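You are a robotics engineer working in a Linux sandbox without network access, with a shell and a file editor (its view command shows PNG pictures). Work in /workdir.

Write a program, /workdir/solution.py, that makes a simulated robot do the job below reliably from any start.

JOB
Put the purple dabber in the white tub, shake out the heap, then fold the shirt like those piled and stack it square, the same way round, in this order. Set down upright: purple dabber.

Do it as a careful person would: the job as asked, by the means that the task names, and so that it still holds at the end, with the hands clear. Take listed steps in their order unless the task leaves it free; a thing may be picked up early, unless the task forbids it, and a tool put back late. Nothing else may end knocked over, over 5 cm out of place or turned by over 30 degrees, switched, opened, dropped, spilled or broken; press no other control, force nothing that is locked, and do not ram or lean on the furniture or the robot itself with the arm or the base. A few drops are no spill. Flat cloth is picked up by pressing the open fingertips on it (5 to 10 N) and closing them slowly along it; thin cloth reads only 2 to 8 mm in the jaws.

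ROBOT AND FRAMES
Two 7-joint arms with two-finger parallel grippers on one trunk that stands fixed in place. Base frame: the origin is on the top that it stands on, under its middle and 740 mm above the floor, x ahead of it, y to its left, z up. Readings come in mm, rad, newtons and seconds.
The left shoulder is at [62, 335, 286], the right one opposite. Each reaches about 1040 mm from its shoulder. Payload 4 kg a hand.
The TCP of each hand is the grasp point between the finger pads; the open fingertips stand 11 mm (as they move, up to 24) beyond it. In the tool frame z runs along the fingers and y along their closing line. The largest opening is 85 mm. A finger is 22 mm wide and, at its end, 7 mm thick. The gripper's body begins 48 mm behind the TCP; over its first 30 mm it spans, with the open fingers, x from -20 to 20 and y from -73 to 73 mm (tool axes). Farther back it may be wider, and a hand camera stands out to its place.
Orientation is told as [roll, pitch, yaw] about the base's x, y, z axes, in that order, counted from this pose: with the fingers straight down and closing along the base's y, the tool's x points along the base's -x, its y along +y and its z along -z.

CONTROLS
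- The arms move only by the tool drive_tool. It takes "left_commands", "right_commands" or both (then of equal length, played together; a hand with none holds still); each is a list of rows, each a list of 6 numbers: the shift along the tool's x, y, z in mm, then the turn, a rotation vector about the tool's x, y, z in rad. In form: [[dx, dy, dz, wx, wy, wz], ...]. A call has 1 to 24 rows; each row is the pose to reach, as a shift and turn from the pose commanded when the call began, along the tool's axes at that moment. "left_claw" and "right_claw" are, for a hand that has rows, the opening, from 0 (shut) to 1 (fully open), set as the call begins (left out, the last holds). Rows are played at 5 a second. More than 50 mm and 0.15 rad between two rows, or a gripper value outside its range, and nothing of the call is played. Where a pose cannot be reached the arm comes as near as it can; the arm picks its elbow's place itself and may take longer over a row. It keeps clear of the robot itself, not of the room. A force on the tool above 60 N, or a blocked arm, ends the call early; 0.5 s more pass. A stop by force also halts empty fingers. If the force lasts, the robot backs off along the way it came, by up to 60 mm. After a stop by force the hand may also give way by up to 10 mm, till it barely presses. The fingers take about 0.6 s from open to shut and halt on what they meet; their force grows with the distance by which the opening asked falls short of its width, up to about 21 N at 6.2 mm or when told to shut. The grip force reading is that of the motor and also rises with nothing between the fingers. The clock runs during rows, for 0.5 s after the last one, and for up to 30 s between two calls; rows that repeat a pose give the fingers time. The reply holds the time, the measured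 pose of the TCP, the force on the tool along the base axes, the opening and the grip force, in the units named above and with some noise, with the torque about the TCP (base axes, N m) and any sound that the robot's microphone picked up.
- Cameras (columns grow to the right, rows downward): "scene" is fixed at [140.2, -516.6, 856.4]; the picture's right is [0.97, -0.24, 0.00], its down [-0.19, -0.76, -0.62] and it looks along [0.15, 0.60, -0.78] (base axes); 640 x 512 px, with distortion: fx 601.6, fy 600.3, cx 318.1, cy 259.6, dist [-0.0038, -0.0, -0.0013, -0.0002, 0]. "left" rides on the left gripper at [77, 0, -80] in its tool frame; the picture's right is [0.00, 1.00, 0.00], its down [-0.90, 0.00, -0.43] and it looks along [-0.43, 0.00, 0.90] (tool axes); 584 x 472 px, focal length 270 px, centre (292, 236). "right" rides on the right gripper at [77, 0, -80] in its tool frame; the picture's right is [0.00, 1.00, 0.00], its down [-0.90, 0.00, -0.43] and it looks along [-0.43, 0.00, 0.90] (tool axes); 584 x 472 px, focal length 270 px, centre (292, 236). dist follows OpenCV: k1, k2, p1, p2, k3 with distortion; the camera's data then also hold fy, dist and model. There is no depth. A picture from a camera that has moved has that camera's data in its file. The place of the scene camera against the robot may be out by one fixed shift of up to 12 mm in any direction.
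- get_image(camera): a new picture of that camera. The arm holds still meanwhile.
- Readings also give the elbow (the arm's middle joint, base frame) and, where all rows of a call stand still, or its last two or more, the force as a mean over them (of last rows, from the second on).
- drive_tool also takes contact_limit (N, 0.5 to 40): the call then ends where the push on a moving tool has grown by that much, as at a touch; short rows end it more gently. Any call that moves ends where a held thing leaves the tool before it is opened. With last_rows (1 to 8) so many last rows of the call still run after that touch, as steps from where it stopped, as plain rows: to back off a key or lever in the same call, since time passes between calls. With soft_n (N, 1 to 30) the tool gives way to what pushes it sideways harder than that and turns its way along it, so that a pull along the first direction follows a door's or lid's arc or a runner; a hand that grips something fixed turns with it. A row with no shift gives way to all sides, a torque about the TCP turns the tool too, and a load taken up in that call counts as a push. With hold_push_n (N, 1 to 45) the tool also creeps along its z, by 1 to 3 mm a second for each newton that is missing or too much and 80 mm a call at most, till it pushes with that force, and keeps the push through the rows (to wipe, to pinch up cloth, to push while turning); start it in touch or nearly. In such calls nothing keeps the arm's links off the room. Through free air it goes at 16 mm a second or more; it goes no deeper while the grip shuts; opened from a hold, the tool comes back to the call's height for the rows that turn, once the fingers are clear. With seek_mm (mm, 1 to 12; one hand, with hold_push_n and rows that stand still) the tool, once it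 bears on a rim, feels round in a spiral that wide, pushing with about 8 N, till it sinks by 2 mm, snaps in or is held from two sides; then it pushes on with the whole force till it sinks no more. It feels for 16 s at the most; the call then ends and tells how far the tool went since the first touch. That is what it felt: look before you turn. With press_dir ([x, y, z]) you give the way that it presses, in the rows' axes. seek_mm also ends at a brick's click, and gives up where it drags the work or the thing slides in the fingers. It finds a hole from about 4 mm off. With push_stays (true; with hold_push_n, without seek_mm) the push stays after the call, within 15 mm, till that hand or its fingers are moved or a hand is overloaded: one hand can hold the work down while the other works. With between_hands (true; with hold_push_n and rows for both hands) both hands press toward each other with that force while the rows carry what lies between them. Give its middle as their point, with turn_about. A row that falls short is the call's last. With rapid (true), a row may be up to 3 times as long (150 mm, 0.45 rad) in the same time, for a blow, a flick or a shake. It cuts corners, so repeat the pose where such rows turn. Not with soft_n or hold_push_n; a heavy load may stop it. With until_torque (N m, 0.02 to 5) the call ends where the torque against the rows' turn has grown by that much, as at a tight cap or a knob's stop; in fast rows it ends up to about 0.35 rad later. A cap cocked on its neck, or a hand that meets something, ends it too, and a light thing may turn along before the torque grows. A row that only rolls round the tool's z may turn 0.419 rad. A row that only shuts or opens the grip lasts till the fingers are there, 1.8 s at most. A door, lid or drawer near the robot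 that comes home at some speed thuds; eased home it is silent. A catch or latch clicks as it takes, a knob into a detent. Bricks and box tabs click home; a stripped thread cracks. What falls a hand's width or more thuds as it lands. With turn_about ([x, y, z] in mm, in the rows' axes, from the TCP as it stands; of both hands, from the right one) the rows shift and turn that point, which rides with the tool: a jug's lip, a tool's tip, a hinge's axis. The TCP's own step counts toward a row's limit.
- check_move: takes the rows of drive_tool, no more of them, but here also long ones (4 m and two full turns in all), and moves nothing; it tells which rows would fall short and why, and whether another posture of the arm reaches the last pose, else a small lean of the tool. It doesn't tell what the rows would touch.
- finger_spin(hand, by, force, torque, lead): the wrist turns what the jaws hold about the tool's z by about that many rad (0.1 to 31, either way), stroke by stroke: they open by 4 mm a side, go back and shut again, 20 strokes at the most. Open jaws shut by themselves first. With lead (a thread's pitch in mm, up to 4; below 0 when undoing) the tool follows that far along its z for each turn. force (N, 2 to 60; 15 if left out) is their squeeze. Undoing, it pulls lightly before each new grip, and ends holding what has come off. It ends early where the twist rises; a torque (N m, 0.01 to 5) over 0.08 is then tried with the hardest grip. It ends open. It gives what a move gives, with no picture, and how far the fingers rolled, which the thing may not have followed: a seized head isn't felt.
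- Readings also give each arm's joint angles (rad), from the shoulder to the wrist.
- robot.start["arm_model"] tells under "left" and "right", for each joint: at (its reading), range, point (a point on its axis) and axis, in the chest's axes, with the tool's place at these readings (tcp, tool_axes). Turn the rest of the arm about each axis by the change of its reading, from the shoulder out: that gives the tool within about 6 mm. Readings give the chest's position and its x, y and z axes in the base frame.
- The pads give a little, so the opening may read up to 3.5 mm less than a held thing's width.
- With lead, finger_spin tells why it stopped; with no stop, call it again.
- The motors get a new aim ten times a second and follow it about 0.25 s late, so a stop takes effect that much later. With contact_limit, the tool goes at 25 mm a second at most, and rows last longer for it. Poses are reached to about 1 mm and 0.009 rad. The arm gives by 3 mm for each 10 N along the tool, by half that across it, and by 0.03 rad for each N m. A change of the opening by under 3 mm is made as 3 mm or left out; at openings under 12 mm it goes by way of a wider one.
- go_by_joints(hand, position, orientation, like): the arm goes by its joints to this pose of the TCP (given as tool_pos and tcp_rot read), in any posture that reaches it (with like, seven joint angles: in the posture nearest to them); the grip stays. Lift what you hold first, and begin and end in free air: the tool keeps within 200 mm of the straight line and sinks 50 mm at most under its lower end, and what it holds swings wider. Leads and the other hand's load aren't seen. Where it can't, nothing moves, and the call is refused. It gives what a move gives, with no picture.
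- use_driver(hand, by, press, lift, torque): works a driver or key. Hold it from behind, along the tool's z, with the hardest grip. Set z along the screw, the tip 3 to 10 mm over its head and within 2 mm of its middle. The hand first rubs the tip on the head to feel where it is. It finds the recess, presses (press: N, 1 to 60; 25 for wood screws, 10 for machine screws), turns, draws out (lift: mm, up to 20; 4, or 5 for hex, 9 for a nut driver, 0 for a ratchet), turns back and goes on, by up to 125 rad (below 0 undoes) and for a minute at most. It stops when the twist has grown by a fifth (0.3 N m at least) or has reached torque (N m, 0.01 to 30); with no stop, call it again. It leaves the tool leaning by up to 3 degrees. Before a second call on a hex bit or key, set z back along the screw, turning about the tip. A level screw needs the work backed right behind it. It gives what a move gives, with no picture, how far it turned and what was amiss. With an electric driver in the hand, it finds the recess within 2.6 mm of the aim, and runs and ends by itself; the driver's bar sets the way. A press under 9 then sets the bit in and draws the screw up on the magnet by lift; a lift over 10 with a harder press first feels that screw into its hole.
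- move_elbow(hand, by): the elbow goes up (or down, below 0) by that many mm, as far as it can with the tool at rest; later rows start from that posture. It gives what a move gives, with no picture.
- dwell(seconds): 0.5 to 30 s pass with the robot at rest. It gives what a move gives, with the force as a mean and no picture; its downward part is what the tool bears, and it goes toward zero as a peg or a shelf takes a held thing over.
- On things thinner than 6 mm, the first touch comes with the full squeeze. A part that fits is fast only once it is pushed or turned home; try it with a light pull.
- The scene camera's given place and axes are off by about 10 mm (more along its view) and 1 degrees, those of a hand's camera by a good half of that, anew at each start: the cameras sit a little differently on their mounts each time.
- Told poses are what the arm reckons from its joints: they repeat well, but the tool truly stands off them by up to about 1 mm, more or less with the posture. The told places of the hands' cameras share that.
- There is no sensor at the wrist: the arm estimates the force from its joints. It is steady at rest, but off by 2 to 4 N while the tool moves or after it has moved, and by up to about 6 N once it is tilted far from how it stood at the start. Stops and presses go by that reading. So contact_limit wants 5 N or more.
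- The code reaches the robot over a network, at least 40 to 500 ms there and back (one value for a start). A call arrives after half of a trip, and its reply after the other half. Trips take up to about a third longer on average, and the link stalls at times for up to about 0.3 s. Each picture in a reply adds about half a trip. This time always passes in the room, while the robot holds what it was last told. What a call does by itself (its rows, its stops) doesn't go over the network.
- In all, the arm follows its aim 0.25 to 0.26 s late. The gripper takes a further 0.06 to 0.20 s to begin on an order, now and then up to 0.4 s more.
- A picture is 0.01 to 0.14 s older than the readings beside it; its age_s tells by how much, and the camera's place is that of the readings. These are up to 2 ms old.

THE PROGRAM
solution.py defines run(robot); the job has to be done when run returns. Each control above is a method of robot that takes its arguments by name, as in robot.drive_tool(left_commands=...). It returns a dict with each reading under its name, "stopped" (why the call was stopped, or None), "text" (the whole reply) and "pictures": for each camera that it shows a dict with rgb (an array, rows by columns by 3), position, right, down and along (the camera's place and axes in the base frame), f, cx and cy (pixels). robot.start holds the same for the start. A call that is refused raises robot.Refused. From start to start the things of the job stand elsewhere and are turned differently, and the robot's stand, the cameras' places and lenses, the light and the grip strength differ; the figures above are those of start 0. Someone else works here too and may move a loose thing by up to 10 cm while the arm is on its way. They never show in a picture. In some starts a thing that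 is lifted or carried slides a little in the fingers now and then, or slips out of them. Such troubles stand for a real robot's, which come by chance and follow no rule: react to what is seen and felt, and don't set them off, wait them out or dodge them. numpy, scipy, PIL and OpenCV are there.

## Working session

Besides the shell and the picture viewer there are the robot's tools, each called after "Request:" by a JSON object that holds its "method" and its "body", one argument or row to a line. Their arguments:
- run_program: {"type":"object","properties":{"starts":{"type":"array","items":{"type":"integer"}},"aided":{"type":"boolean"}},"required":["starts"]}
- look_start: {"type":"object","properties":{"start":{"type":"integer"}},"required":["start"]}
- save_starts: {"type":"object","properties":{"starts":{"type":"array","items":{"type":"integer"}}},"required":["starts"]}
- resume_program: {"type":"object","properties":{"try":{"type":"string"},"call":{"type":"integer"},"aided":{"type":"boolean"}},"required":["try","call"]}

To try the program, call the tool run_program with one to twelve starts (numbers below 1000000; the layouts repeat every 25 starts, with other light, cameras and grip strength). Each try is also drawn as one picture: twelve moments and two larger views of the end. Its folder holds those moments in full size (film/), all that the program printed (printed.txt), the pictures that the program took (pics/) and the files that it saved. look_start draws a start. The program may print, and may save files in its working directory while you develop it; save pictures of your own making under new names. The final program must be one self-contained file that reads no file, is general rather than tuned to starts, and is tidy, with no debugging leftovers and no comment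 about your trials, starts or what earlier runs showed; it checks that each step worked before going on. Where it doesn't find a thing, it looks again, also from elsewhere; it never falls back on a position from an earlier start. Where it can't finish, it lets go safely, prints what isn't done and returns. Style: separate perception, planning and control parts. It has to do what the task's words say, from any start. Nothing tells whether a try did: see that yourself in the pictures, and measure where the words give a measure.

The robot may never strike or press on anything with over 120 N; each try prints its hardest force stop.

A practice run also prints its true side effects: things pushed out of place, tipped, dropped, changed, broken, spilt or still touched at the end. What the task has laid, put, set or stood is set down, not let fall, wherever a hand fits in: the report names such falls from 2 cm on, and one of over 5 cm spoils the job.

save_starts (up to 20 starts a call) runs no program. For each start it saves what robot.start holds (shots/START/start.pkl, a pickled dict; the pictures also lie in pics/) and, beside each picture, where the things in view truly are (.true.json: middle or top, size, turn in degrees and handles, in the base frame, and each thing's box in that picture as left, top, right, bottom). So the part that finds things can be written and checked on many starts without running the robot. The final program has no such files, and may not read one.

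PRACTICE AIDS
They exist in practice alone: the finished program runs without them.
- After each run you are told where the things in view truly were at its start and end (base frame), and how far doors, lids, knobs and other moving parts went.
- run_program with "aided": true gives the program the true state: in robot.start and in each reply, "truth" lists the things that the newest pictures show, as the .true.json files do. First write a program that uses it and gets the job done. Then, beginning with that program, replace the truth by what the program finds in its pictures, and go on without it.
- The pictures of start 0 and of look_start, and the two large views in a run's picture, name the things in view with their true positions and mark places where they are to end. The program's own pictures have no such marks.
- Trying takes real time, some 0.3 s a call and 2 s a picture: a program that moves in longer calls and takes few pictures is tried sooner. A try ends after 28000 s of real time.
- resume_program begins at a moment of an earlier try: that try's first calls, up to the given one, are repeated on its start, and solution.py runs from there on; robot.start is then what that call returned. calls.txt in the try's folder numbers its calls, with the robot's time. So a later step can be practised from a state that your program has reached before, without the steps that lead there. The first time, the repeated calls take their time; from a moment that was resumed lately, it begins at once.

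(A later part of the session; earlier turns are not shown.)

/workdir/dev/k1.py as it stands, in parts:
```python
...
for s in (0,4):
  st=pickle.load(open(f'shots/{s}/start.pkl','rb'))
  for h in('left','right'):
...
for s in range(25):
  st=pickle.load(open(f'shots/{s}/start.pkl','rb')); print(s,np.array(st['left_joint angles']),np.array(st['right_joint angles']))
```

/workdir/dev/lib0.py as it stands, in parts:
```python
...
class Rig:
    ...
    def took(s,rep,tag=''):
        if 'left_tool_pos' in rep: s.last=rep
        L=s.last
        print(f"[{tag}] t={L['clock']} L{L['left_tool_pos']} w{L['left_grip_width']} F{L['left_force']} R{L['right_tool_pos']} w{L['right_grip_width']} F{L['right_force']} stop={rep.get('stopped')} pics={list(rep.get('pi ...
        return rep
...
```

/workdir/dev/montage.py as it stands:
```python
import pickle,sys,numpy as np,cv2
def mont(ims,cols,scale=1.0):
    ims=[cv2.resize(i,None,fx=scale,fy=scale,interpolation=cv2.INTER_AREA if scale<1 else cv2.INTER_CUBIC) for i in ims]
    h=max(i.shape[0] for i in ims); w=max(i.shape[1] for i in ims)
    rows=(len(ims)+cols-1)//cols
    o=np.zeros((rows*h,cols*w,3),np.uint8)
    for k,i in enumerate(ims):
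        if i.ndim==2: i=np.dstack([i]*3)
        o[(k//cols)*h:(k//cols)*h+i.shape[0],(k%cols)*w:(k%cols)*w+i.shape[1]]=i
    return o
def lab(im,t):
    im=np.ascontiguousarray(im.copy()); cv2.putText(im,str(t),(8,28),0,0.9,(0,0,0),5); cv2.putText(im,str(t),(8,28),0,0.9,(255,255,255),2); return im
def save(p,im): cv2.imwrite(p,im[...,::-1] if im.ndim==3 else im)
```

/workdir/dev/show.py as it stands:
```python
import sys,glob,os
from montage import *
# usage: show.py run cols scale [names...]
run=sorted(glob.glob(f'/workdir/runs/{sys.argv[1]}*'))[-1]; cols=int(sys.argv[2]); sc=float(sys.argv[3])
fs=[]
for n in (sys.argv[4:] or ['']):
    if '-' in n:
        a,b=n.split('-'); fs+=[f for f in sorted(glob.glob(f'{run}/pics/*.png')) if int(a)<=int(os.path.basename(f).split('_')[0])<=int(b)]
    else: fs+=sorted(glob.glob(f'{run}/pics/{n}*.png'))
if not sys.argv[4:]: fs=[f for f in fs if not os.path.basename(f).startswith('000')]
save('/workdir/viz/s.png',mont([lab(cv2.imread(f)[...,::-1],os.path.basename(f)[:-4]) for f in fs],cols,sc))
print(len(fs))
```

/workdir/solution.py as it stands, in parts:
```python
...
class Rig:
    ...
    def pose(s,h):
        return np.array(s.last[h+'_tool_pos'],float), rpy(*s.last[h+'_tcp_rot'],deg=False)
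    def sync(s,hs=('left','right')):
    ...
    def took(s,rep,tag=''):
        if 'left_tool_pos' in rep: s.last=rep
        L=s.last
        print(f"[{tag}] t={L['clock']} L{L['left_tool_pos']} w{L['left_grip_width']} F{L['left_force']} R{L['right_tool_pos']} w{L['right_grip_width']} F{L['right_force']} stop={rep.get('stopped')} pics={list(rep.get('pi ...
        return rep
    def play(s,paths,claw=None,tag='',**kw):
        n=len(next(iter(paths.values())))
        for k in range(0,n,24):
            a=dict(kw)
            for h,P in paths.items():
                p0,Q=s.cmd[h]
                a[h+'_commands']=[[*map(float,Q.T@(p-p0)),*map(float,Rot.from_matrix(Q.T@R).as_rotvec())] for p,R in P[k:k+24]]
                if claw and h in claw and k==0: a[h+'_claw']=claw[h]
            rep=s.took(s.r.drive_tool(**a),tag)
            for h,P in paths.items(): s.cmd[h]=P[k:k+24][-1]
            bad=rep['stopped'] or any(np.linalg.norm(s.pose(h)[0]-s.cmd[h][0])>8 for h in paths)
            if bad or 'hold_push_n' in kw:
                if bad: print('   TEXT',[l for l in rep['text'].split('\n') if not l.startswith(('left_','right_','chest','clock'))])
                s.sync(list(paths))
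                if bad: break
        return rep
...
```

```bash
cd /workdir; ls runs; d=$(ls -d runs/* | tail -1); cut -c1-500 $d/printed.txt; python3 dev/show.py 00 2 1.4
```

```text
002_start1
004_start0
005_start0
[] t=25.3 L[450.5, 200.2, 350.4] w85.3 F[-0.5, -0.6, 0.4] R[299.1, -189.8, 249.9] w5.6 F[-2.9, 1.2, -1.1] stop=None pics=[]
43.382835388183594
   truth {'name': 'yellow painting shirt', 'centre': [282.0, -195.0, 114.0], 'corners': [[404.0, -184.0, 180.0], [220.0, -120.0, 42.0], [185.0, -188.0, 73.0], [357.0, -243.0, 87.0]], 'top_z': 258.0, 'own_corners': [[241.0, -174.0, 1.0], [267.0, -234.0, 2.0], [353.0, -234.0, 41.0], [208.0, -215.0, 63.0]], 'lies_open': 0.13, 'neck': [335.0, -231.0, 188.0]}
[] t=28.7 L[406.2, 314.3, 331.7] w85.3 F[-0.3, 1.7, 0.6] R[354.1, -60.5, 536.1] w5.2 F[-2.6, -1.7, -1.3] stop=None pics=[]
   TEXT ['left hand out of reach, approached as far as the arm can: row 12 (row 12: joint 6, 7 at its end (1 is at the shoulder); short by 7.0 mm and 0.087 rad)', "left joints allow a turn about the tool's z of: [0.0, -6.283]", "right joints allow a turn about the tool's z of: [6.283, 0.0]"]
84.53496241569519
   truth {'name': 'yellow painting shirt', 'centre': [354.0, -43.0, 392.0], 'corners': [[464.0, -78.0, 485.0], [374.0, 50.0, 268.0], [292.0, 12.0, 328.0], [310.0, -107.0, 374.0]], 'top_z': 545.0, 'own_corners': [[327.0, -14.0, 217.0], [343.0, -49.0, 216.0], [416.0, -43.0, 328.0], [297.0, -92.0, 331.0]], 'lies_open': 0.14, 'neck': [385.0, -88.0, 474.0]}
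   truth {'name': 'yellow painting shirt', 'centre': [352.0, -49.0, 391.0], 'corners': [[464.0, -77.0, 484.0], [374.0, 28.0, 260.0], [291.0, 7.0, 316.0], [265.0, -95.0, 342.0]], 'top_z': 545.0, 'own_corners': [[318.0, -33.0, 215.0], [331.0, -72.0, 217.0], [417.0, -37.0, 328.0], [298.0, -100.0, 333.0]], 'lies_open': 0.13, 'neck': [385.0, -88.0, 473.0]}
   truth {'name': 'yellow painting shirt', 'centre': [352.0, -46.0, 391.0], 'corners': [[464.0, -77.0, 484.0], [383.0, 31.0, 262.0], [298.0, 18.0, 319.0], [264.0, -92.0, 342.0]], 'top_z': 545.0, 'own_corners': [[325.0, -17.0, 216.0], [332.0, -60.0, 216.0], [416.0, -36.0, 328.0], [297.0, -97.0, 331.0]], 'lies_open': 0.13, 'neck': [385.0, -88.0, 473.0]}
92.82748627662659
5
```

View /workdir/viz/s.png

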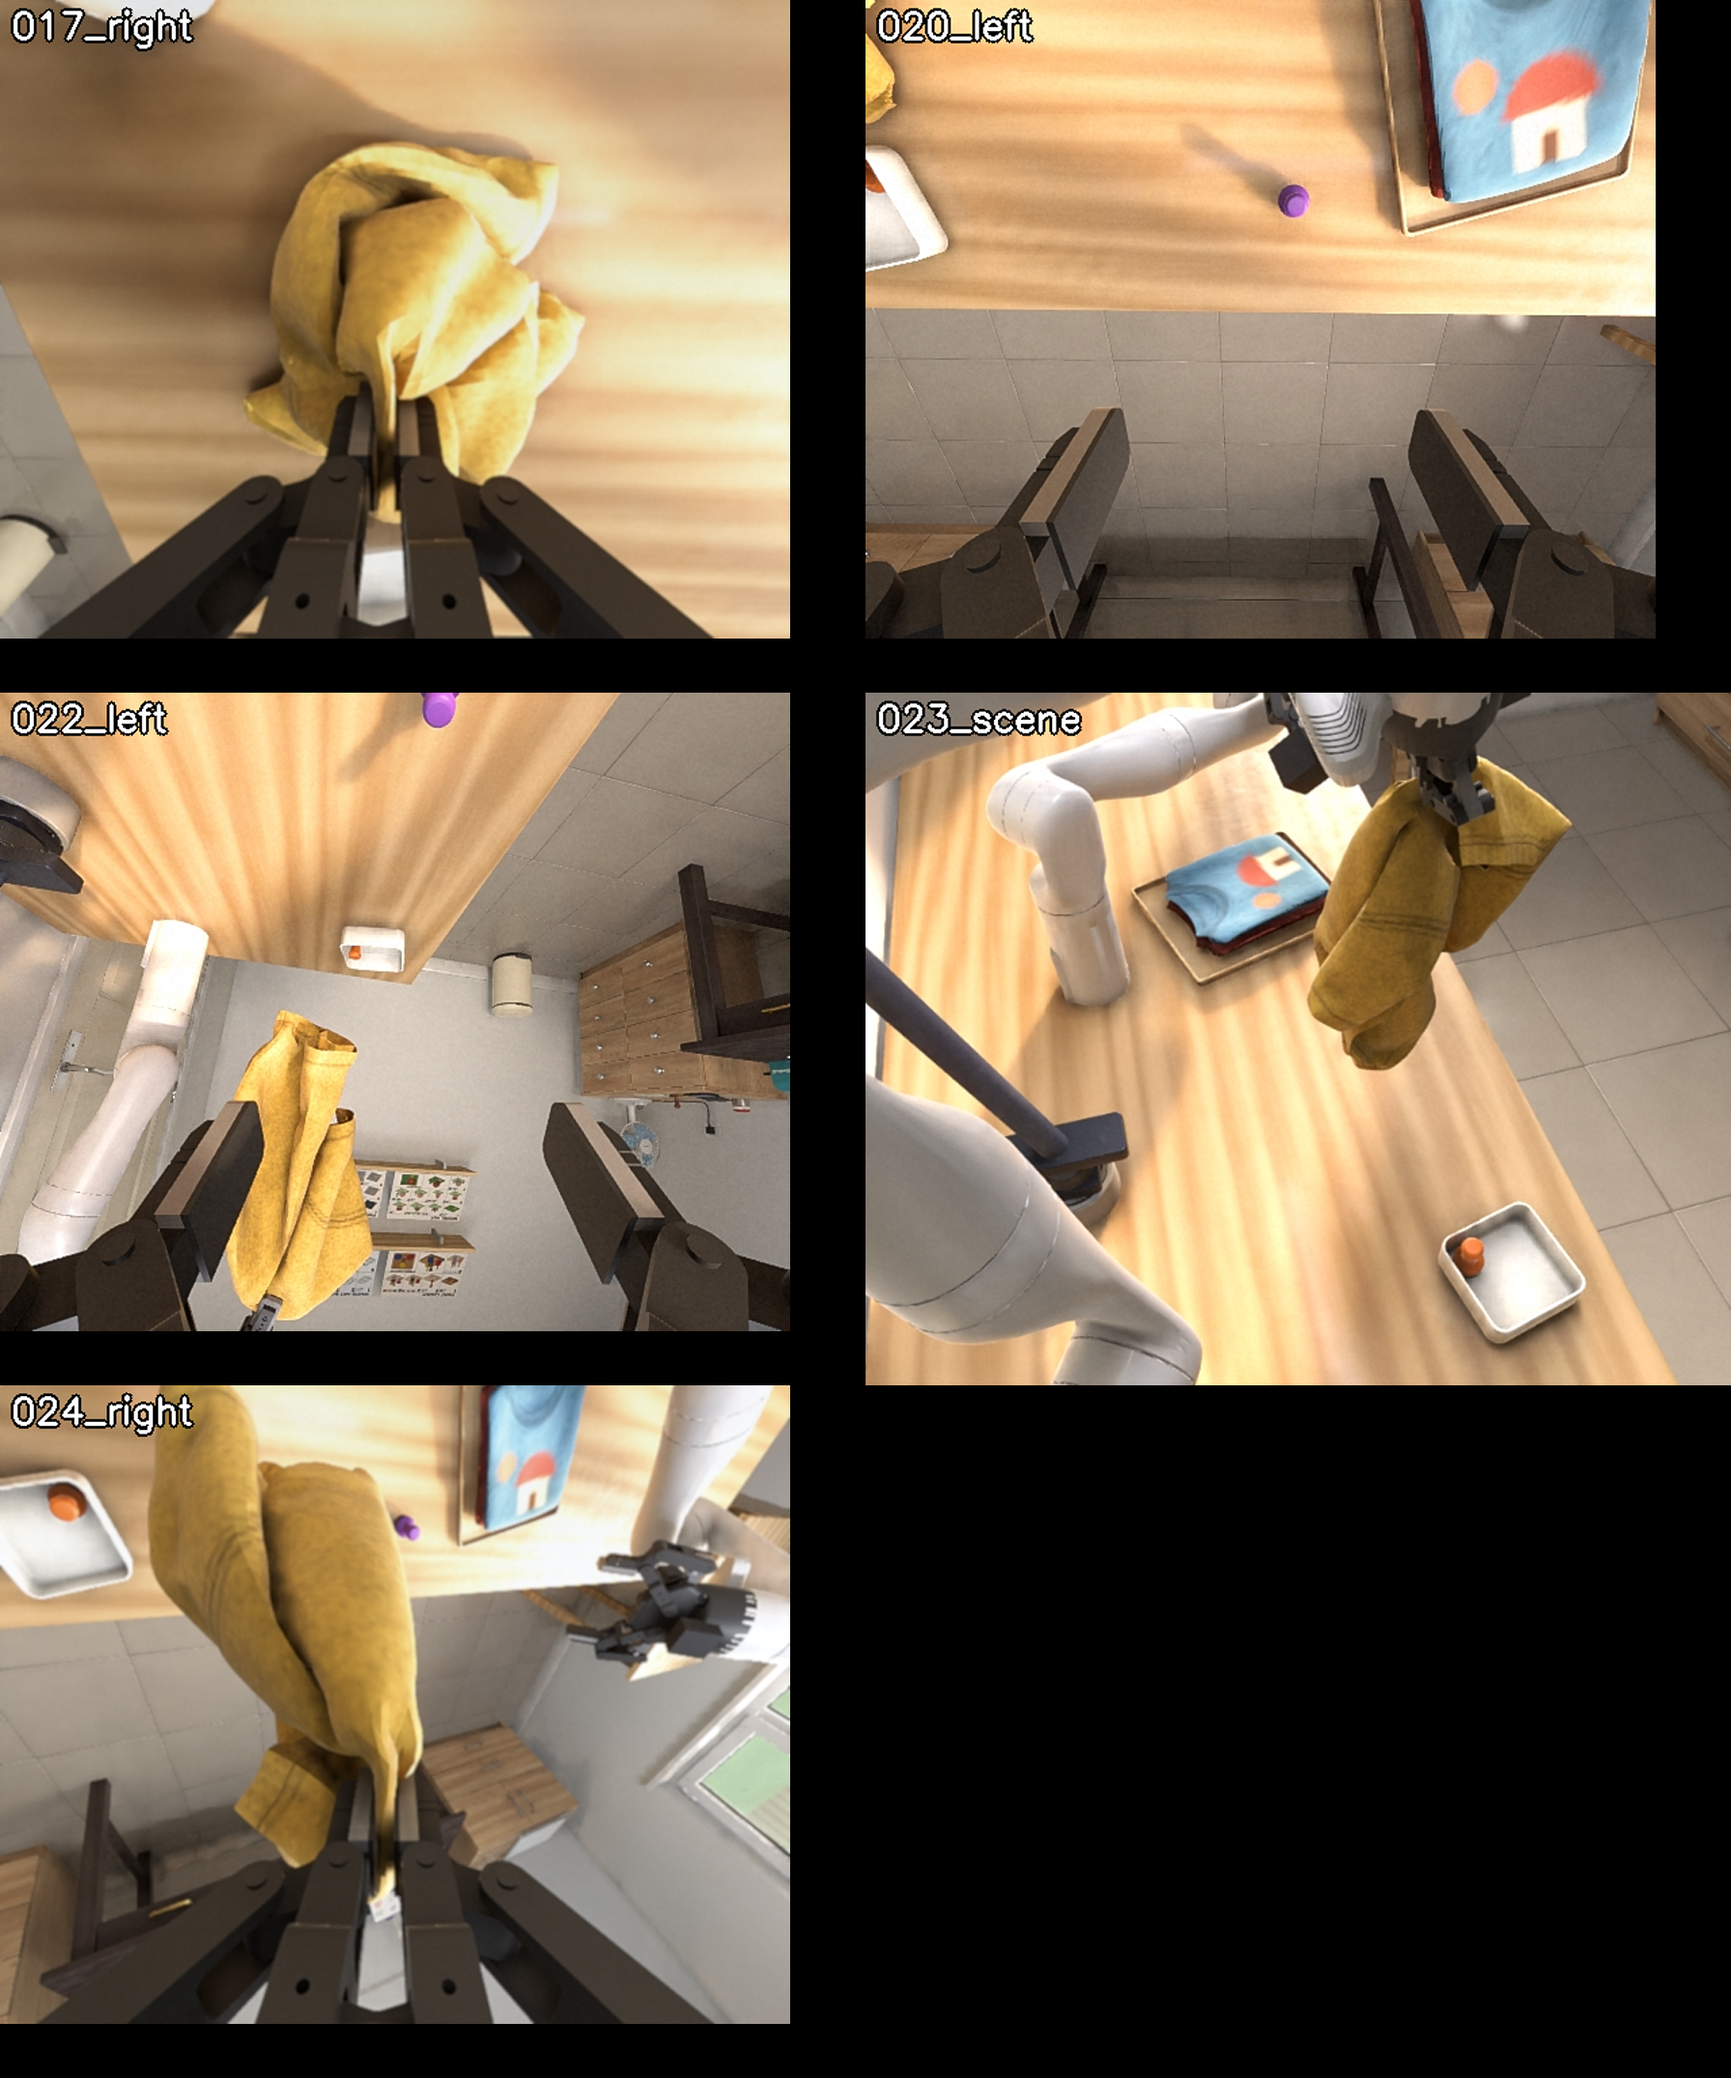

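```bash
cd /workdir; cat > dev/cam.py <<'E'
import json,numpy as np,cv2,glob
def load(path):
    c=json.load(open(path[:-4]+'.json')); c={k:(np.array(v,float) if isinstance(v,list) else v) for k,v in c.items()}
    c['rgb']=cv2.imread(path)[...,::-1].copy(); return c
def proj(c,P):
    d=np.asarray(P,float)-c['position']; z=d@c['along']
    return np.stack([c['cx']+c['f']*(d@c['right'])/z,c['cy']+c.get('fy',c['f'])*(d@c['down'])/z],-1)
def back(c,uv,z=0):
    uv=np.asarray(uv,float); d=c['along']+(uv[...,:1]-c['cx'])/c['f']*c['right']+(uv[...,1:]-c['cy'])/c.get('fy',c['f'])*c['down']
    return c['position']+d*((z-c['position'][2])/d[...,2:])
def ortho(c,x0,x1,y0,y1,z=0,s=1.0):
    # rows: x, cols: y
    X,Y=np.meshgrid(np.arange(x0,x1,s),np.arange(y0,y1,s),indexing='ij')
    uv=proj(c,np.stack([X,Y,X*0+z],-1)).astype(np.float32)
    return cv2.remap(c['rgb'],uv[...,0],uv[...,1],cv2.INTER_CUBIC)
E
cat > dev/t1.py <<'E'
from cam import *; from montage import *
ims=[]
for f in ['runs/004_start0/pics/006_right.png','runs/005_start0/pics/017_right.png']:
    c=load(f); im=cv2.resize(c['rgb'],None,fx=3,fy=3,interpolation=cv2.INTER_CUBIC)
    for k,p in enumerate([[242.0, -174.0, 1.0], [267.0, -235.0, 1.0], [298.0, -294.0, 1.0], [184.0, -185.0, 1.0],[270,-257,34]]):
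        u=(proj(c,p)*3).astype(int); cv2.circle(im,tuple(u.tolist()),6,(255,0,0),2); cv2.putText(im,str(k),tuple((u+8).tolist()),0,0.7,(255,0,0),2)
    ims.append(im[200:1050,500:1350])
save('viz/s.png',mont(ims,2))
import pickle
# table edge per layout
for s in range(25):
    st=pickle.load(open(f'shots/{s}/start.pkl','rb')); out=[]
    for h in('left','right'):
        c=st['pictures'][h]; im=c['rgb'].astype(float); sat=(im[...,0]-im[...,2])
        col=cv2.GaussianBlur(sat,(0,0),1.5)[:,270:314].mean(1); v=np.argmin(np.diff(col)[120:400])+120.5
        out.append(back(c,[292,v])[0].round())
    print(s,out)
E
python3 dev/t1.py
```

```text
0 [np.float64(570.0), np.float64(569.0)]
1 [np.float64(562.0), np.float64(555.0)]
2 [np.float64(566.0), np.float64(554.0)]
3 [np.float64(559.0), np.float64(566.0)]
4 [np.float64(405.0), np.float64(569.0)]
5 [np.float64(569.0), np.float64(562.0)]
6 [np.float64(559.0), np.float64(565.0)]
7 [np.float64(513.0), np.float64(509.0)]
8 [np.float64(517.0), np.float64(511.0)]
9 [np.float64(517.0), np.float64(524.0)]
10 [np.float64(563.0), np.float64(562.0)]
11 [np.float64(559.0), np.float64(555.0)]
12 [np.float64(556.0), np.float64(559.0)]
13 [np.float64(563.0), np.float64(569.0)]
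14 [np.float64(462.0), np.float64(461.0)]
15 [np.float64(566.0), np.float64(566.0)]
16 [np.float64(560.0), np.float64(559.0)]
17 [np.float64(558.0), np.float64(560.0)]
18 [np.float64(566.0), np.float64(567.0)]
19 [np.float64(572.0), np.float64(555.0)]
20 [np.float64(563.0), np.float64(559.0)]
21 [np.float64(558.0), np.float64(561.0)]
22 [np.float64(519.0), np.float64(521.0)]
23 [np.float64(561.0), np.float64(567.0)]
24 [np.float64(559.0), np.float64(564.0)]
```

View /workdir/viz/s.png

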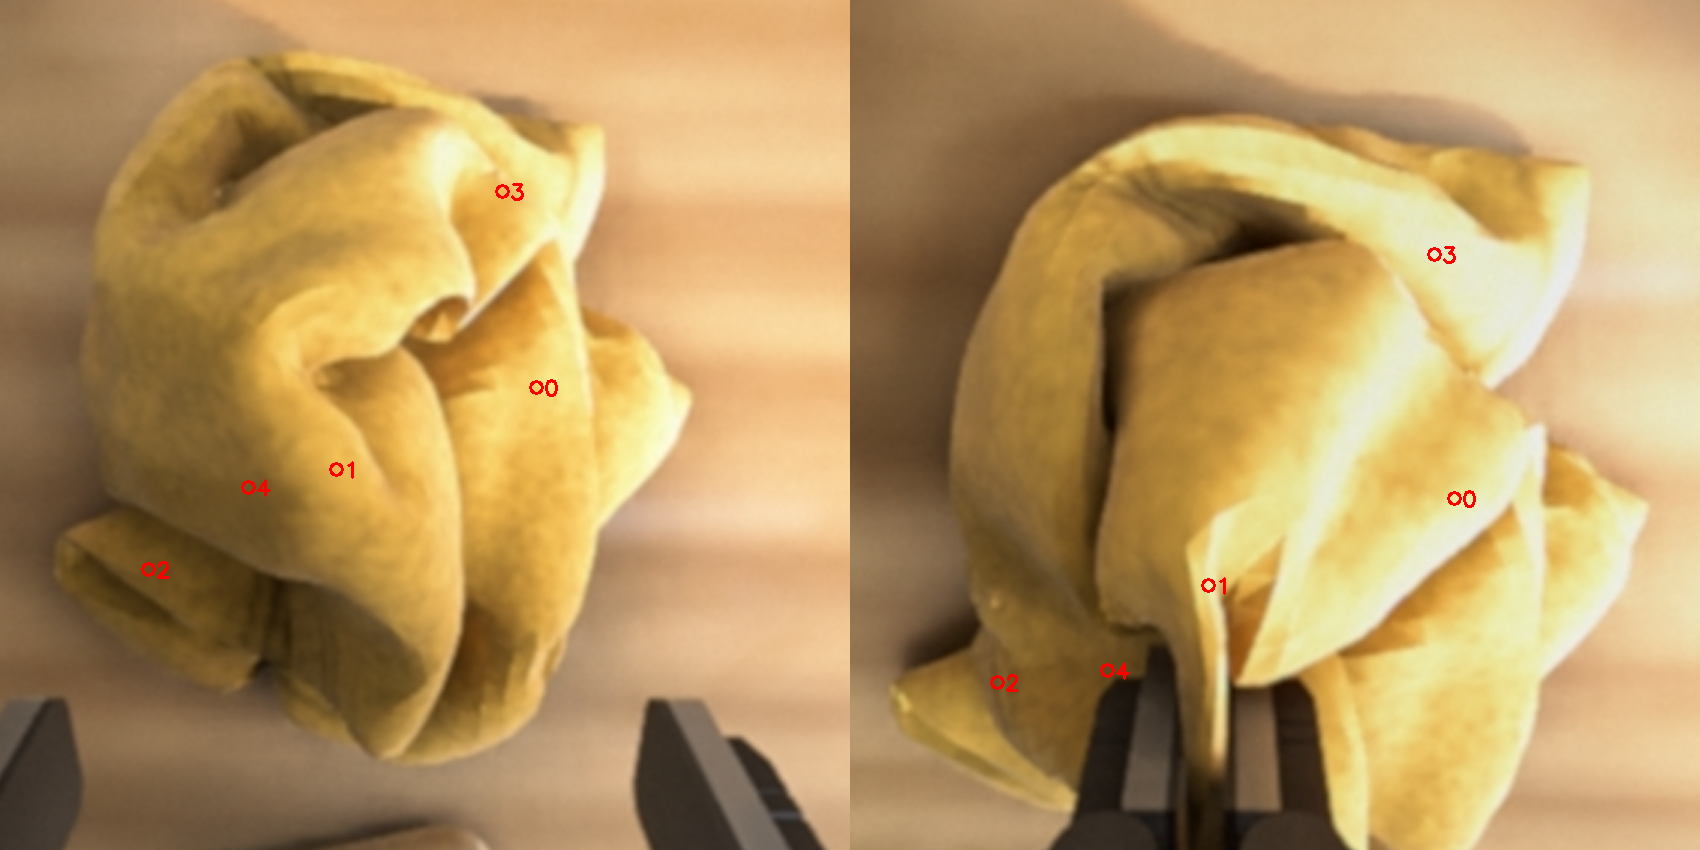

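```bash
cd /workdir; cat > dev/lib1.py <<'E'
import time, pickle, json
import numpy as np, cv2
from scipy.spatial.transform import Rotation as Rot
R0=np.diag([-1.,1.,-1.])
SH={'left':np.array([60.,330,286]),'right':np.array([60.,-330,286])}
UA,FA,HA=420.8,314.4,309.5
def rpy(r=0,p=0,y=0,deg=True):
    return Rot.from_euler('xyz',[r,p,y],degrees=deg).as_matrix()@R0
def tool(psi,tau=0,spin=0):
    return Rot.from_euler('ZYZ',[psi,-tau,spin],degrees=True).as_matrix()@np.diag([1.,-1,-1])
def az(h,p): return np.degrees(np.arctan2(p[1]-SH[h][1],p[0]-SH[h][0]))
def posture(h,p,R):
    v=np.array(p,float)-HA*R[:,2]-SH[h]; d=np.linalg.norm(v); dc=np.clip(d,120,UA+FA-1e-3)
    j4=np.arccos((dc*dc-UA*UA-FA*FA)/(2*UA*FA)); al=np.arccos((UA*UA+dc*dc-FA*FA)/(2*UA*dc))
    phi=np.arctan2(v[1],v[0]); j2=np.pi/2-np.arctan2(v[2],np.hypot(v[0],v[1]))-al
    F=Rot.from_euler('ZY',[phi,j2+j4]).as_matrix()
    j5,j6,j7=Rot.from_matrix(F.T@R@np.diag([-1.,-1,1])).as_euler('ZYZ')
    if abs(j5)>np.pi/2+0.6: j5-=np.sign(j5)*np.pi; j6=-j6; j7-=np.sign(j7)*np.pi
    q=np.array([-phi,j2,0,j4,j5,j6,j7]) if h=='left' else np.array([phi,j2,0,j4,-j5,j6,-j7])
    return d,q
def strain(h,p,R):
    d,q=posture(h,p,R)
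    return max(0,272-d)+max(0,d-712)+5*max(0,abs(np.degrees(q[5]))-108)
def ease(h,p,R):
    if strain(h,p,R)==0: return R
    a=np.radians(az(h,p)); ax=np.array([np.sin(a),-np.cos(a),0])
    best=None
    for k in range(1,90):
        for sg in (1,-1):
            Q=Rot.from_rotvec(ax*np.radians(k*sg)).as_matrix()@R; c=strain(h,p,Q)
            if c==0: return Q
            if best is None or c<best[0]: best=(c,Q)
    return best[1]
def ext(w): return 24-57+np.sqrt(57**2-(w/2*0.853)**2)
def proj(c,P):
    d=np.asarray(P,float)-c['position']; z=d@c['along']
    return np.stack([c['cx']+c['f']*(d@c['right'])/z,c['cy']+c.get('fy',c['f'])*(d@c['down'])/z],-1)
class Rig:
    def __init__(s,robot):
        s.r=robot; s.last=robot.start; s.cmd={}; s.T=time.time()
        if 'left_tool_pos' not in s.last: s.last=robot.dwell(seconds=0.5)
        s.sync(); s.truth=robot.start.get('truth')
    def pose(s,h):
        return np.array(s.last[h+'_tool_pos'],float), rpy(*s.last[h+'_tcp_rot'],deg=False)
    def sync(s,hs=('left','right')):
        for h in hs: s.cmd[h]=s.pose(h)
    def took(s,rep,tag=''):
        if 'left_tool_pos' in rep: s.last=rep
        L=s.last; f=lambda v:' '.join(f'{x:.0f}' for x in v); g=lambda v:' '.join(f'{x:.1f}' for x in v)
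        print(f"[{tag}] t={L['clock']} ({time.time()-s.T:.0f}s) L({g(L['left_tool_pos'])}) w{L['left_grip_width']} F({g(L['left_force'])}) R({g(L['right_tool_pos'])}) w{L['right_grip_width']} F({g(L['right_force'])}) {rep.get('stopped') or ''}",flush=True)
        extra=[l for l in rep['text'].split('\n') if not l.startswith(('left_','right_','chest','clock','left joints','right joints'))]
        if extra: print('   TEXT',extra, L['left_joint angles'],L['right_joint angles'])
        return rep
    def home(s,h,p,R):
        R=ease(h,p,R); d,q=posture(h,p,R)
        rep=s.took(s.r.go_by_joints(hand=h,position=[float(x) for x in p],orientation=Rot.from_matrix(R@R0.T).as_euler('xyz').tolist(),like=q.tolist()),'joints')
        print('   q',np.round(q,2),rep[h+'_joint angles']); s.sync([h])
    def play(s,paths,claw=None,tag='',**kw):
        n=len(next(iter(paths.values())))
        for k in range(0,n,24):
            a=dict(kw)
            for h,P in paths.items():
                p0,Q=s.cmd[h]
                a[h+'_commands']=[[*map(float,Q.T@(p-p0)),*map(float,Rot.from_matrix(Q.T@R).as_rotvec())] for p,R in P[k:k+24]]
                if claw and h in claw and k==0: a[h+'_claw']=claw[h]
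            rep=s.took(s.r.drive_tool(**a),tag)
            for h,P in paths.items(): s.cmd[h]=P[k:k+24][-1]
            bad=rep['stopped'] or 'out of reach' in rep['text'] or any(np.linalg.norm(s.pose(h)[0]-s.cmd[h][0])>12 for h in paths)
            if bad or 'hold_push_n' in kw:
                s.sync(list(paths))
                if bad: break
        return rep
    def go(s,claw=None,step=48,rstep=0.14,hold=0,tag='',n=None,kw={},**goals):
        wp={h:(g if isinstance(g,list) else [g]) for h,g in goals.items()}
        paths={h:[] for h in wp}; cur=dict(s.cmd)
        for i in range(len(next(iter(wp.values())))):
            m=n or 1; seg={}
            for h in wp:
                p,R=wp[h][i]; p=cur[h][0] if p is None else np.array(p,float); R=cur[h][1] if R is None else R
                R=ease(h,p,R); seg[h]=(p,R,Rot.from_matrix(cur[h][1].T@R).as_rotvec())
                m=max(m,int(np.ceil(np.linalg.norm(p-cur[h][0])/step)),int(np.ceil(np.linalg.norm(seg[h][2])/rstep)))
            while True:
                out={}; ok=True
                for h,(p,R,w) in seg.items():
                    out[h]=[]; Rp=cur[h][1]
                    for j in range(1,m+1):
                        pj=cur[h][0]+(p-cur[h][0])*j/m; Rj=ease(h,pj,cur[h][1]@Rot.from_rotvec(w*j/m).as_matrix())
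                        ok&=Rot.from_matrix(Rp.T@Rj).magnitude()<rstep*1.05 or j==1 and m>20; Rp=Rj; out[h].append((pj,Rj))
                if ok or m>40: break
                m+=1
            for h in wp: paths[h]+=out[h]; cur[h]=out[h][-1]
        for h in paths: paths[h]+= [paths[h][-1]]*hold
        return s.play(paths,claw,tag,**kw)
    def shirt(s,show=True):
        for t in s.truth or []:
            if t.get('name','').startswith('yellow'):
                if show: print('   truth',{k:v for k,v in t.items() if k not in('name','box')}.__repr__().replace('.0',''))
                return t
    def pic(s,c):
        rep=s.r.get_image(camera=c); s.truth=rep.get('truth'); s.shirt()
        return rep['pictures'][c]
def A(*v): return np.array(v,float)
E
cat > dev/e3.py <<'E'
def run(robot):
    g=Rig(robot)
    g.home('left',A(330,80,300),tool(-50,10)); g.home('right',A(380,-260,300),tool(10,0))
    pr=A(300,-303,0); pl=A(168,-160,0)
    Rr=tool(-25,-15); Rl=tool(-75,30)
    def tip(p,R,h,w): return p+[0,0,h+11*np.hypot(*R[:2,2])]-R[:,2]*ext(w)
    g.go(right=[(tip(pr,Rr,130,40),Rr)],left=[(tip(pl,Rl,130,40),Rl)],claw={'left':.5,'right':.5},tag='above')
    g.pic('left'); g.pic('right')
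    g.go(right=[(tip(pr,Rr,20,40),Rr),(tip(pr,Rr,0,40),Rr)],left=[(tip(pl,Rl,20,40),Rl),(tip(pl,Rl,0,40),Rl)],tag='down')
    g.go(right=(None,None),left=(None,None),claw={'left':0,'right':0},tag='close')
    g.go(right=[(pr+[20,0,200],None),(A(330,-170,480),tool(30,25))],left=[(pl+[30,30,200],None),(A(300,150,480),tool(-35,25))],tag='lift')
    g.pic('scene')
E
cat dev/lib1.py dev/e3.py > solution.py
cat > dev/t2.py <<'E'
from cam import *
c=load('runs/004_start0/pics/006_right.png')
for uv in [(590,140),(600,230),(60,555),(245,680),(130,600),(690,400)]: print(uv,back(c,[(uv[0]+500)/3,(uv[1]+200)/3],10).round())
import sys; sys.path.insert(0,'dev')
from lib1 import *
import pickle
st=pickle.load(open('shots/1/start.pkl','rb'))
for h in ('left','right'): print(posture(h,st[h+'_tool_pos'],rpy(*st[h+'_tcp_rot'],deg=False)),st[h+'_joint angles'])
print(posture('right',A(300,-303,25),tool(-25,-15)),posture('left',A(168,-160,25),tool(-75,30)))
E
python3 dev/t2.py
```

```text
(590, 140) [ 172. -161.   10.]
(600, 230) [ 197. -158.   10.]
(60, 555) [ 292. -318.   10.]
(245, 680) [ 331. -263.   10.]
(130, 600) [ 306. -297.   10.]
(690, 400) [ 246. -130.   10.]
(np.float64(690.3805185795183), array([8.03020437e-01, 6.61260674e-01, 0.00000000e+00, 7.09748123e-01,
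       1.41767876e-03, 1.77202258e+00, 2.33885457e+00])) [0.827, 0.66, 0.073, 0.71, -0.045, 1.773, 2.363]
(np.float64(516.3075335220328), array([-4.54973926e-01,  1.36577247e-01,  0.00000000e+00,  1.60612705e+00,
        8.91748890e-04,  1.40068497e+00, -2.68677048e+00])) [0.04, 0.14, 0.586, 1.623, -0.079, 1.405, -2.587]
(np.float64(314.9695554206123), array([-0.02192111,  0.61254385,  0.        ,  2.30212141, -0.22847866,
        0.47812252, -0.19818192])) (np.float64(347.3071914062886), array([ 1.37384369,  0.72791569,  0.        ,  2.19804224, -0.10684562,
       -0.30870501,  0.04565189]))
```

Request:
{"method": "run_program", "body": {
  "starts": [0,25,50,75],
  "aided": true
}}

```text
start 0: the program ran to its end; ended at 25 s after 9 calls; force stops 0; side effects: paint shirt is still touched; picture: runs/006_start0/film.png
truly, at the start (base frame, mm): purple dabber middle [426.0, 232.0, 25.0], turned 113.0 degrees; dabber tub top [441.0, -231.0, 4.0], turned 102.0 degrees; yellow painting shirt middle [246.0, -223.0, 32.0], its own corners (two of the hem, then the upper outer ends) [[242.0, -174.0, 1.0], [267.0, -235.0, 1.0], [298.0, -294.0, 1.0], [184.0, -185.0, 1.0]], the middle of its top edge [270.0, -257.0, 34.0], 19% lying open; white tub middle [441.0, -231.0, 20.0], turned 102.0 degrees; orange dabber middle [405.0, -207.0, 29.0], turned 102.0 degrees
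truly, at the end (base frame, mm): purple dabber middle [426.0, 232.0, 25.0], turned 113.0 degrees; dabber tub top [441.0, -231.0, 4.0], turned 102.0 degrees; yellow painting shirt middle [331.0, -10.0, 331.0], its own corners (two of the hem, then the upper outer ends) [[307.0, 157.0, 170.0], [344.0, -123.0, 127.0], [338.0, -166.0, 451.0], [312.0, 146.0, 428.0]], the middle of its top edge [341.0, -63.0, 382.0], 20% lying open
[joints] t=7.4 (5s) L(330.0 79.9 300.2) w85.3 F(-1.2 0.9 -1.6) R(441.2 -383.2 279.5) w85.3 F(-0.1 0.0 0.1) 
   q [ 0.73  0.04  0.    1.86 -0.03  1.07  0.16] [0.644, 0.044, -0.082, 1.855, -0.024, 1.07, 0.155]
[joints] t=15.4 (11s) L(330.0 80.0 300.2) w85.3 F(-1.2 0.8 -1.5) R(379.7 -259.9 299.8) w85.3 F(-0.6 -0.5 0.1) 
   q [ 0.22  0.07  0.    1.81  0.    1.26 -0.04] [0.223, 0.066, 0.009, 1.817, 0.003, 1.258, -0.045]
[above] t=17.5 (14s) L(164.9 -149.0 153.4) w42.8 F(-1.5 1.0 2.0) R(305.0 -306.2 153.7) w42.8 F(-3.0 1.0 1.5) 
   truth {'centre': [246, -223, 32], 'corners': [[346, -197, 2], [237, -122, 3], [149, -237, 7], [288, -318, 14]], 'top_z': 111, 'own_corners': [[242, -174, 1], [267, -235, 1], [298, -294, 1], [184, -185, 1]], 'lies_open': 0.19, 'neck': [270, -257, 34]}
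   truth {'centre': [246, -223, 32], 'corners': [[346, -197, 2], [237, -122, 3], [149, -237, 7], [288, -318, 14]], 'top_z': 111, 'own_corners': [[242, -174, 1], [267, -235, 1], [298, -294, 1], [184, -185, 1]], 'lies_open': 0.19, 'neck': [270, -257, 34]}
[down] t=19.5 (20s) L(164.6 -149.7 24.4) w42.8 F(-1.0 1.0 4.8) R(305.2 -305.0 25.9) w43.5 F(-0.7 0.5 9.5) 
[close] t=21.2 (34s) L(165.8 -148.5 26.0) w3.2 F(0.7 2.0 7.3) R(306.2 -304.2 28.0) w4.3 F(-1.1 3.3 14.8) 
[lift] t=24.4 (61s) L(300.2 150.4 478.4) w3.2 F(0.5 -2.6 -0.1) R(330.2 -170.5 480.7) w4.1 F(-3.5 1.5 -0.7) 
   truth {'centre': [332, -11, 331], 'corners': [[396, -112, 405], [333, 153, 442], [300, 150, 469], [318, -179, 449]], 'top_z': 478, 'own_corners': [[317, 147, 168], [349, -128, 127], [338, -166, 451], [312, 146, 428]], 'lies_open': 0.2, 'neck': [341, -62, 382]}

start 25: the program ran to its end; ended at 27 s after 9 calls; force stops 0; side effects: paint shirt is still touched; picture: runs/006_start25/film.png
truly, at the start (base frame, mm): purple dabber middle [426.0, 232.0, 25.0], turned 113.0 degrees; dabber tub top [441.0, -231.0, 4.0], turned 102.0 degrees; yellow painting shirt middle [246.0, -223.0, 32.0], its own corners (two of the hem, then the upper outer ends) [[242.0, -174.0, 1.0], [267.0, -235.0, 1.0], [298.0, -294.0, 1.0], [184.0, -185.0, 1.0]], the middle of its top edge [270.0, -257.0, 34.0], 19% lying open; orange dabber middle [405.0, -207.0, 29.0], turned 102.0 degrees; white tub middle [441.0, -231.0, 20.0], turned 102.0 degrees
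truly, at the end (base frame, mm): purple dabber middle [426.0, 232.0, 25.0], turned 113.0 degrees; dabber tub top [441.0, -231.0, 4.0], turned 102.0 degrees; yellow painting shirt middle [327.0, -15.0, 330.0], its own corners (two of the hem, then the upper outer ends) [[316.0, 156.0, 166.0], [350.0, -124.0, 127.0], [339.0, -164.0, 449.0], [314.0, 156.0, 433.0]], the middle of its top edge [302.0, -75.0, 383.0], 18% lying open
[joints] t=7.5 (5s) L(329.8 79.9 300.1) w85.1 F(0.3 0.2 -1.2) R(355.1 -292.7 349.4) w85.1 F(-0.1 0.0 -0.1) 
   q [ 0.73  0.04  0.    1.86 -0.03  1.07  0.16] [0.709, 0.042, -0.016, 1.857, -0.026, 1.07, 0.164]
[joints] t=15.2 (11s) L(329.8 79.9 300.1) w85.1 F(0.3 0.1 -1.1) R(380.3 -259.7 300.1) w85.1 F(-0.3 -0.7 0.1) 
   q [ 0.22  0.07  0.    1.81  0.    1.26 -0.04] [0.243, 0.07, 0.035, 1.812, -0.003, 1.264, -0.03]
[above] t=17.3 (13s) L(166.7 -150.0 153.9) w42.9 F(0.2 1.9 -0.1) R(305.0 -305.6 153.6) w42.4 F(-0.3 1.2 1.6) 
   truth {'centre': [246, -223, 32], 'corners': [[346, -197, 2], [237, -122, 3], [149, -237, 7], [288, -318, 14]], 'top_z': 111, 'own_corners': [[242, -174, 1], [267, -235, 1], [298, -294, 1], [184, -185, 1]], 'lies_open': 0.19, 'neck': [270, -257, 34]}
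   truth {'centre': [246, -223, 32], 'corners': [[346, -197, 2], [237, -122, 3], [149, -237, 7], [288, -318, 14]], 'top_z': 111, 'own_corners': [[242, -174, 1], [267, -235, 1], [298, -294, 1], [184, -185, 1]], 'lies_open': 0.19, 'neck': [270, -257, 34]}
[down] t=19.7 (20s) L(166.5 -151.5 24.8) w42.9 F(-0.2 1.2 2.9) R(305.2 -305.1 25.3) w42.9 F(0.1 0.5 8.1) 
[close] t=22.2 (39s) L(166.3 -151.0 26.7) w2.9 F(-0.2 1.4 6.1) R(306.5 -304.3 27.3) w4.0 F(0.8 3.7 13.1) 
[lift] t=26.4 (94s) L(299.6 150.8 479.4) w2.4 F(-0.5 1.0 -0.7) R(329.9 -170.3 479.0) w3.5 F(1.5 -2.9 -1.1) 
   truth {'centre': [326, -15, 330], 'corners': [[376, -156, 392], [337, 149, 437], [301, 153, 166], [311, -183, 448]], 'top_z': 475, 'own_corners': [[312, 156, 166], [348, -124, 127], [339, -164, 449], [314, 156, 433]], 'lies_open': 0.17, 'neck': [302, -75, 383]}

start 50: the program ran to its end; ended at 25 s after 9 calls; force stops 0; side effects: paint shirt is still touched; picture: runs/006_start50/film.png
truly, at the start (base frame, mm): purple dabber middle [426.0, 232.0, 25.0], turned 113.0 degrees; dabber tub top [441.0, -231.0, 4.0], turned 102.0 degrees; yellow painting shirt middle [246.0, -223.0, 32.0], its own corners (two of the hem, then the upper outer ends) [[242.0, -174.0, 1.0], [267.0, -235.0, 1.0], [298.0, -294.0, 1.0], [184.0, -185.0, 1.0]], the middle of its top edge [270.0, -257.0, 34.0], 19% lying open; white tub middle [441.0, -231.0, 20.0], turned 102.0 degrees; orange dabber middle [405.0, -207.0, 29.0], turned 102.0 degrees
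truly, at the end (base frame, mm): purple dabber middle [426.0, 232.0, 25.0], turned 113.0 degrees; dabber tub top [441.0, -231.0, 4.0], turned 102.0 degrees; yellow painting shirt middle [329.0, -10.0, 331.0], its own corners (two of the hem, then the upper outer ends) [[300.0, 155.0, 171.0], [341.0, -123.0, 126.0], [335.0, -166.0, 451.0], [315.0, 146.0, 427.0]], the middle of its top edge [339.0, -65.0, 385.0], 20% lying open
[joints] t=7.2 (5s) L(329.9 79.8 300.0) w85.1 F(0.5 0.8 1.4) R(529.6 -408.8 282.2) w85.1 F(-0.6 0.1 0.2) 
   q [ 0.73  0.04  0.    1.86 -0.03  1.07  0.16] [0.613, 0.045, -0.113, 1.855, -0.026, 1.072, 0.157]
[joints] t=15.4 (11s) L(330.2 79.9 299.9) w85.1 F(0.2 0.6 1.3) R(380.1 -260.3 299.6) w85.1 F(2.3 2.9 -2.1) 
   q [ 0.22  0.07  0.    1.81  0.    1.26 -0.04] [0.288, 0.068, 0.084, 1.813, -0.007, 1.264, -0.03]
[above] t=17.8 (14s) L(164.9 -149.4 153.8) w42.0 F(-0.1 0.2 -0.2) R(305.4 -305.4 153.7) w42.3 F(1.2 2.9 -0.1) 
   truth {'centre': [246, -223, 32], 'corners': [[346, -197, 2], [237, -122, 3], [149, -237, 7], [288, -318, 14]], 'top_z': 111, 'own_corners': [[242, -174, 1], [267, -235, 1], [298, -294, 1], [184, -185, 1]], 'lies_open': 0.19, 'neck': [270, -257, 34]}
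   truth {'centre': [246, -223, 32], 'corners': [[346, -197, 2], [237, -122, 3], [149, -237, 7], [288, -318, 14]], 'top_z': 111, 'own_corners': [[242, -174, 1], [267, -235, 1], [298, -294, 1], [184, -185, 1]], 'lies_open': 0.19, 'neck': [270, -257, 34]}
[down] t=19.9 (21s) L(165.8 -149.6 24.2) w42.0 F(1.4 -0.7 1.2) R(306.2 -305.4 25.9) w43.1 F(1.8 4.5 9.3) 
[close] t=21.7 (34s) L(165.5 -149.6 26.0) w2.8 F(0.4 0.5 5.5) R(307.1 -305.5 27.6) w3.9 F(0.9 3.1 12.7) 
[lift] t=25.0 (64s) L(299.1 150.0 479.4) w2.8 F(1.8 -0.9 -0.8) R(329.0 -169.6 479.8) w3.9 F(-2.6 3.6 -3.2) 
   truth {'centre': [331, -10, 331], 'corners': [[372, -145, 407], [335, 152, 443], [300, 150, 468], [315, -180, 449]], 'top_z': 478, 'own_corners': [[312, 152, 169], [343, -125, 126], [335, -166, 451], [315, 146, 427]], 'lies_open': 0.2, 'neck': [339, -63, 386]}

start 75: the program ran to its end; ended at 23 s after 9 calls; force stops 0; side effects: paint shirt is still touched; picture: runs/006_start75/film.png
truly, at the start (base frame, mm): purple dabber middle [426.0, 232.0, 25.0], turned 113.0 degrees; dabber tub top [441.0, -231.0, 4.0], turned 102.0 degrees; yellow painting shirt middle [246.0, -223.0, 32.0], its own corners (two of the hem, then the upper outer ends) [[242.0, -174.0, 1.0], [267.0, -235.0, 1.0], [298.0, -294.0, 1.0], [184.0, -185.0, 1.0]], the middle of its top edge [270.0, -257.0, 34.0], 19% lying open; orange dabber middle [405.0, -207.0, 29.0], turned 102.0 degrees; white tub middle [441.0, -231.0, 20.0], turned 102.0 degrees
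truly, at the end (base frame, mm): purple dabber middle [426.0, 232.0, 25.0], turned 113.0 degrees; dabber tub top [441.0, -231.0, 4.0], turned 102.0 degrees; yellow painting shirt middle [329.0, -13.0, 333.0], its own corners (two of the hem, then the upper outer ends) [[309.0, 154.0, 168.0], [345.0, -125.0, 128.0], [343.0, -167.0, 452.0], [312.0, 149.0, 429.0]], the middle of its top edge [321.0, -69.0, 392.0], 19% lying open
[joints] t=7.3 (5s) L(330.3 80.2 299.7) w85.2 F(-1.8 -1.7 0.5) R(423.6 -340.9 297.1) w85.2 F(-0.1 0.1 0.1) 
   q [ 0.73  0.04  0.    1.86 -0.03  1.07  0.16] [0.698, 0.044, -0.023, 1.857, -0.03, 1.07, 0.166]
[joints] t=14.9 (11s) L(330.3 80.2 299.7) w85.2 F(-1.8 -1.7 0.5) R(380.2 -260.2 299.7) w85.2 F(1.6 0.3 -0.2) 
   q [ 0.22  0.07  0.    1.81  0.    1.26 -0.04] [0.225, 0.066, 0.012, 1.817, 0.003, 1.257, -0.038]
[above] t=16.9 (13s) L(165.5 -149.9 154.2) w42.8 F(-1.9 -0.5 0.6) R(304.4 -304.9 153.6) w42.3 F(0.5 -0.9 0.4) 
   truth {'centre': [246, -223, 32], 'corners': [[346, -197, 2], [237, -122, 3], [149, -237, 7], [288, -318, 14]], 'top_z': 111, 'own_corners': [[242, -174, 1], [267, -235, 1], [298, -294, 1], [184, -185, 1]], 'lies_open': 0.19, 'neck': [270, -257, 34]}
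   truth {'centre': [246, -223, 32], 'corners': [[346, -197, 2], [237, -122, 3], [149, -237, 7], [288, -318, 14]], 'top_z': 111, 'own_corners': [[242, -174, 1], [267, -235, 1], [298, -294, 1], [184, -185, 1]], 'lies_open': 0.19, 'neck': [270, -257, 34]}
[down] t=18.4 (18s) L(165.9 -150.5 24.7) w42.8 F(-3.6 2.0 3.1) R(304.5 -303.9 26.2) w43.2 F(-0.2 -0.6 9.7) 
[close] t=19.8 (30s) L(165.6 -150.3 26.4) w3.2 F(-4.0 -1.1 6.1) R(306.0 -303.2 28.2) w4.8 F(0.5 2.0 15.6) 
[lift] t=23.1 (56s) L(299.0 150.0 480.1) w3.2 F(-3.7 0.0 1.8) R(329.7 -170.2 481.2) w4.4 F(0.7 -1.2 -1.1) 
   truth {'centre': [329, -14, 333], 'corners': [[377, -143, 409], [331, 154, 198], [299, 149, 470], [308, -182, 455]], 'top_z': 478, 'own_corners': [[314, 152, 167], [347, -127, 127], [343, -167, 452], [312, 149, 429]], 'lies_open': 0.2, 'neck': [321, -68, 392]}
```

```bash
cd /workdir; ls -l --time-style=full-iso runs; cat runs/*_start25/printed.txt
```

```text
total 28
drwxr-xr-x 3 agent agent 4096 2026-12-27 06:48:58.206381672 +0000 002_start1
drwxr-xr-x 4 agent agent 4096 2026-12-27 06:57:25.286358900 +0000 004_start0
drwxr-xr-x 4 agent agent 4096 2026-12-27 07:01:58.894346612 +0000 005_start0
drwxr-xr-x 4 agent agent 4096 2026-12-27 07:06:39.942333991 +0000 006_start0
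drwxr-xr-x 4 agent agent 4096 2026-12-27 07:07:12.934332509 +0000 006_start25
drwxr-xr-x 4 agent agent 4096 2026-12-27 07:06:39.282334020 +0000 006_start50
drwxr-xr-x 4 agent agent 4096 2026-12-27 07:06:35.330334198 +0000 006_start75
[joints] t=7.5 (5s) L(329.8 79.9 300.1) w85.1 F(0.3 0.2 -1.2) R(355.1 -292.7 349.4) w85.1 F(-0.1 0.0 -0.1) 
   q [ 0.73  0.04  0.    1.86 -0.03  1.07  0.16] [0.709, 0.042, -0.016, 1.857, -0.026, 1.07, 0.164]
[joints] t=15.2 (11s) L(329.8 79.9 300.1) w85.1 F(0.3 0.1 -1.1) R(380.3 -259.7 300.1) w85.1 F(-0.3 -0.7 0.1) 
   q [ 0.22  0.07  0.    1.81  0.    1.26 -0.04] [0.243, 0.07, 0.035, 1.812, -0.003, 1.264, -0.03]
[above] t=17.3 (13s) L(166.7 -150.0 153.9) w42.9 F(0.2 1.9 -0.1) R(305.0 -305.6 153.6) w42.4 F(-0.3 1.2 1.6) 
   truth {'centre': [246, -223, 32], 'corners': [[346, -197, 2], [237, -122, 3], [149, -237, 7], [288, -318, 14]], 'top_z': 111, 'own_corners': [[242, -174, 1], [267, -235, 1], [298, -294, 1], [184, -185, 1]], 'lies_open': 0.19, 'neck': [270, -257, 34]}
   truth {'centre': [246, -223, 32], 'corners': [[346, -197, 2], [237, -122, 3], [149, -237, 7], [288, -318, 14]], 'top_z': 111, 'own_corners': [[242, -174, 1], [267, -235, 1], [298, -294, 1], [184, -185, 1]], 'lies_open': 0.19, 'neck': [270, -257, 34]}
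[down] t=19.7 (20s) L(166.5 -151.5 24.8) w42.9 F(-0.2 1.2 2.9) R(305.2 -305.1 25.3) w42.9 F(0.1 0.5 8.1) 
[close] t=22.2 (39s) L(166.3 -151.0 26.7) w2.9 F(-0.2 1.4 6.1) R(306.5 -304.3 27.3) w4.0 F(0.8 3.7 13.1) 
[lift] t=26.4 (94s) L(299.6 150.8 479.4) w2.4 F(-0.5 1.0 -0.7) R(329.9 -170.3 479.0) w3.5 F(1.5 -2.9 -1.1) 
   truth {'centre': [326, -15, 330], 'corners': [[376, -156, 392], [337, 149, 437], [301, 153, 166], [311, -183, 448]], 'top_z': 475, 'own_corners': [[312, 156, 166], [348, -124, 127], [339, -164, 449], [314, 156, 433]], 'lies_open': 0.17, 'neck': [302, -75, 383]}
```

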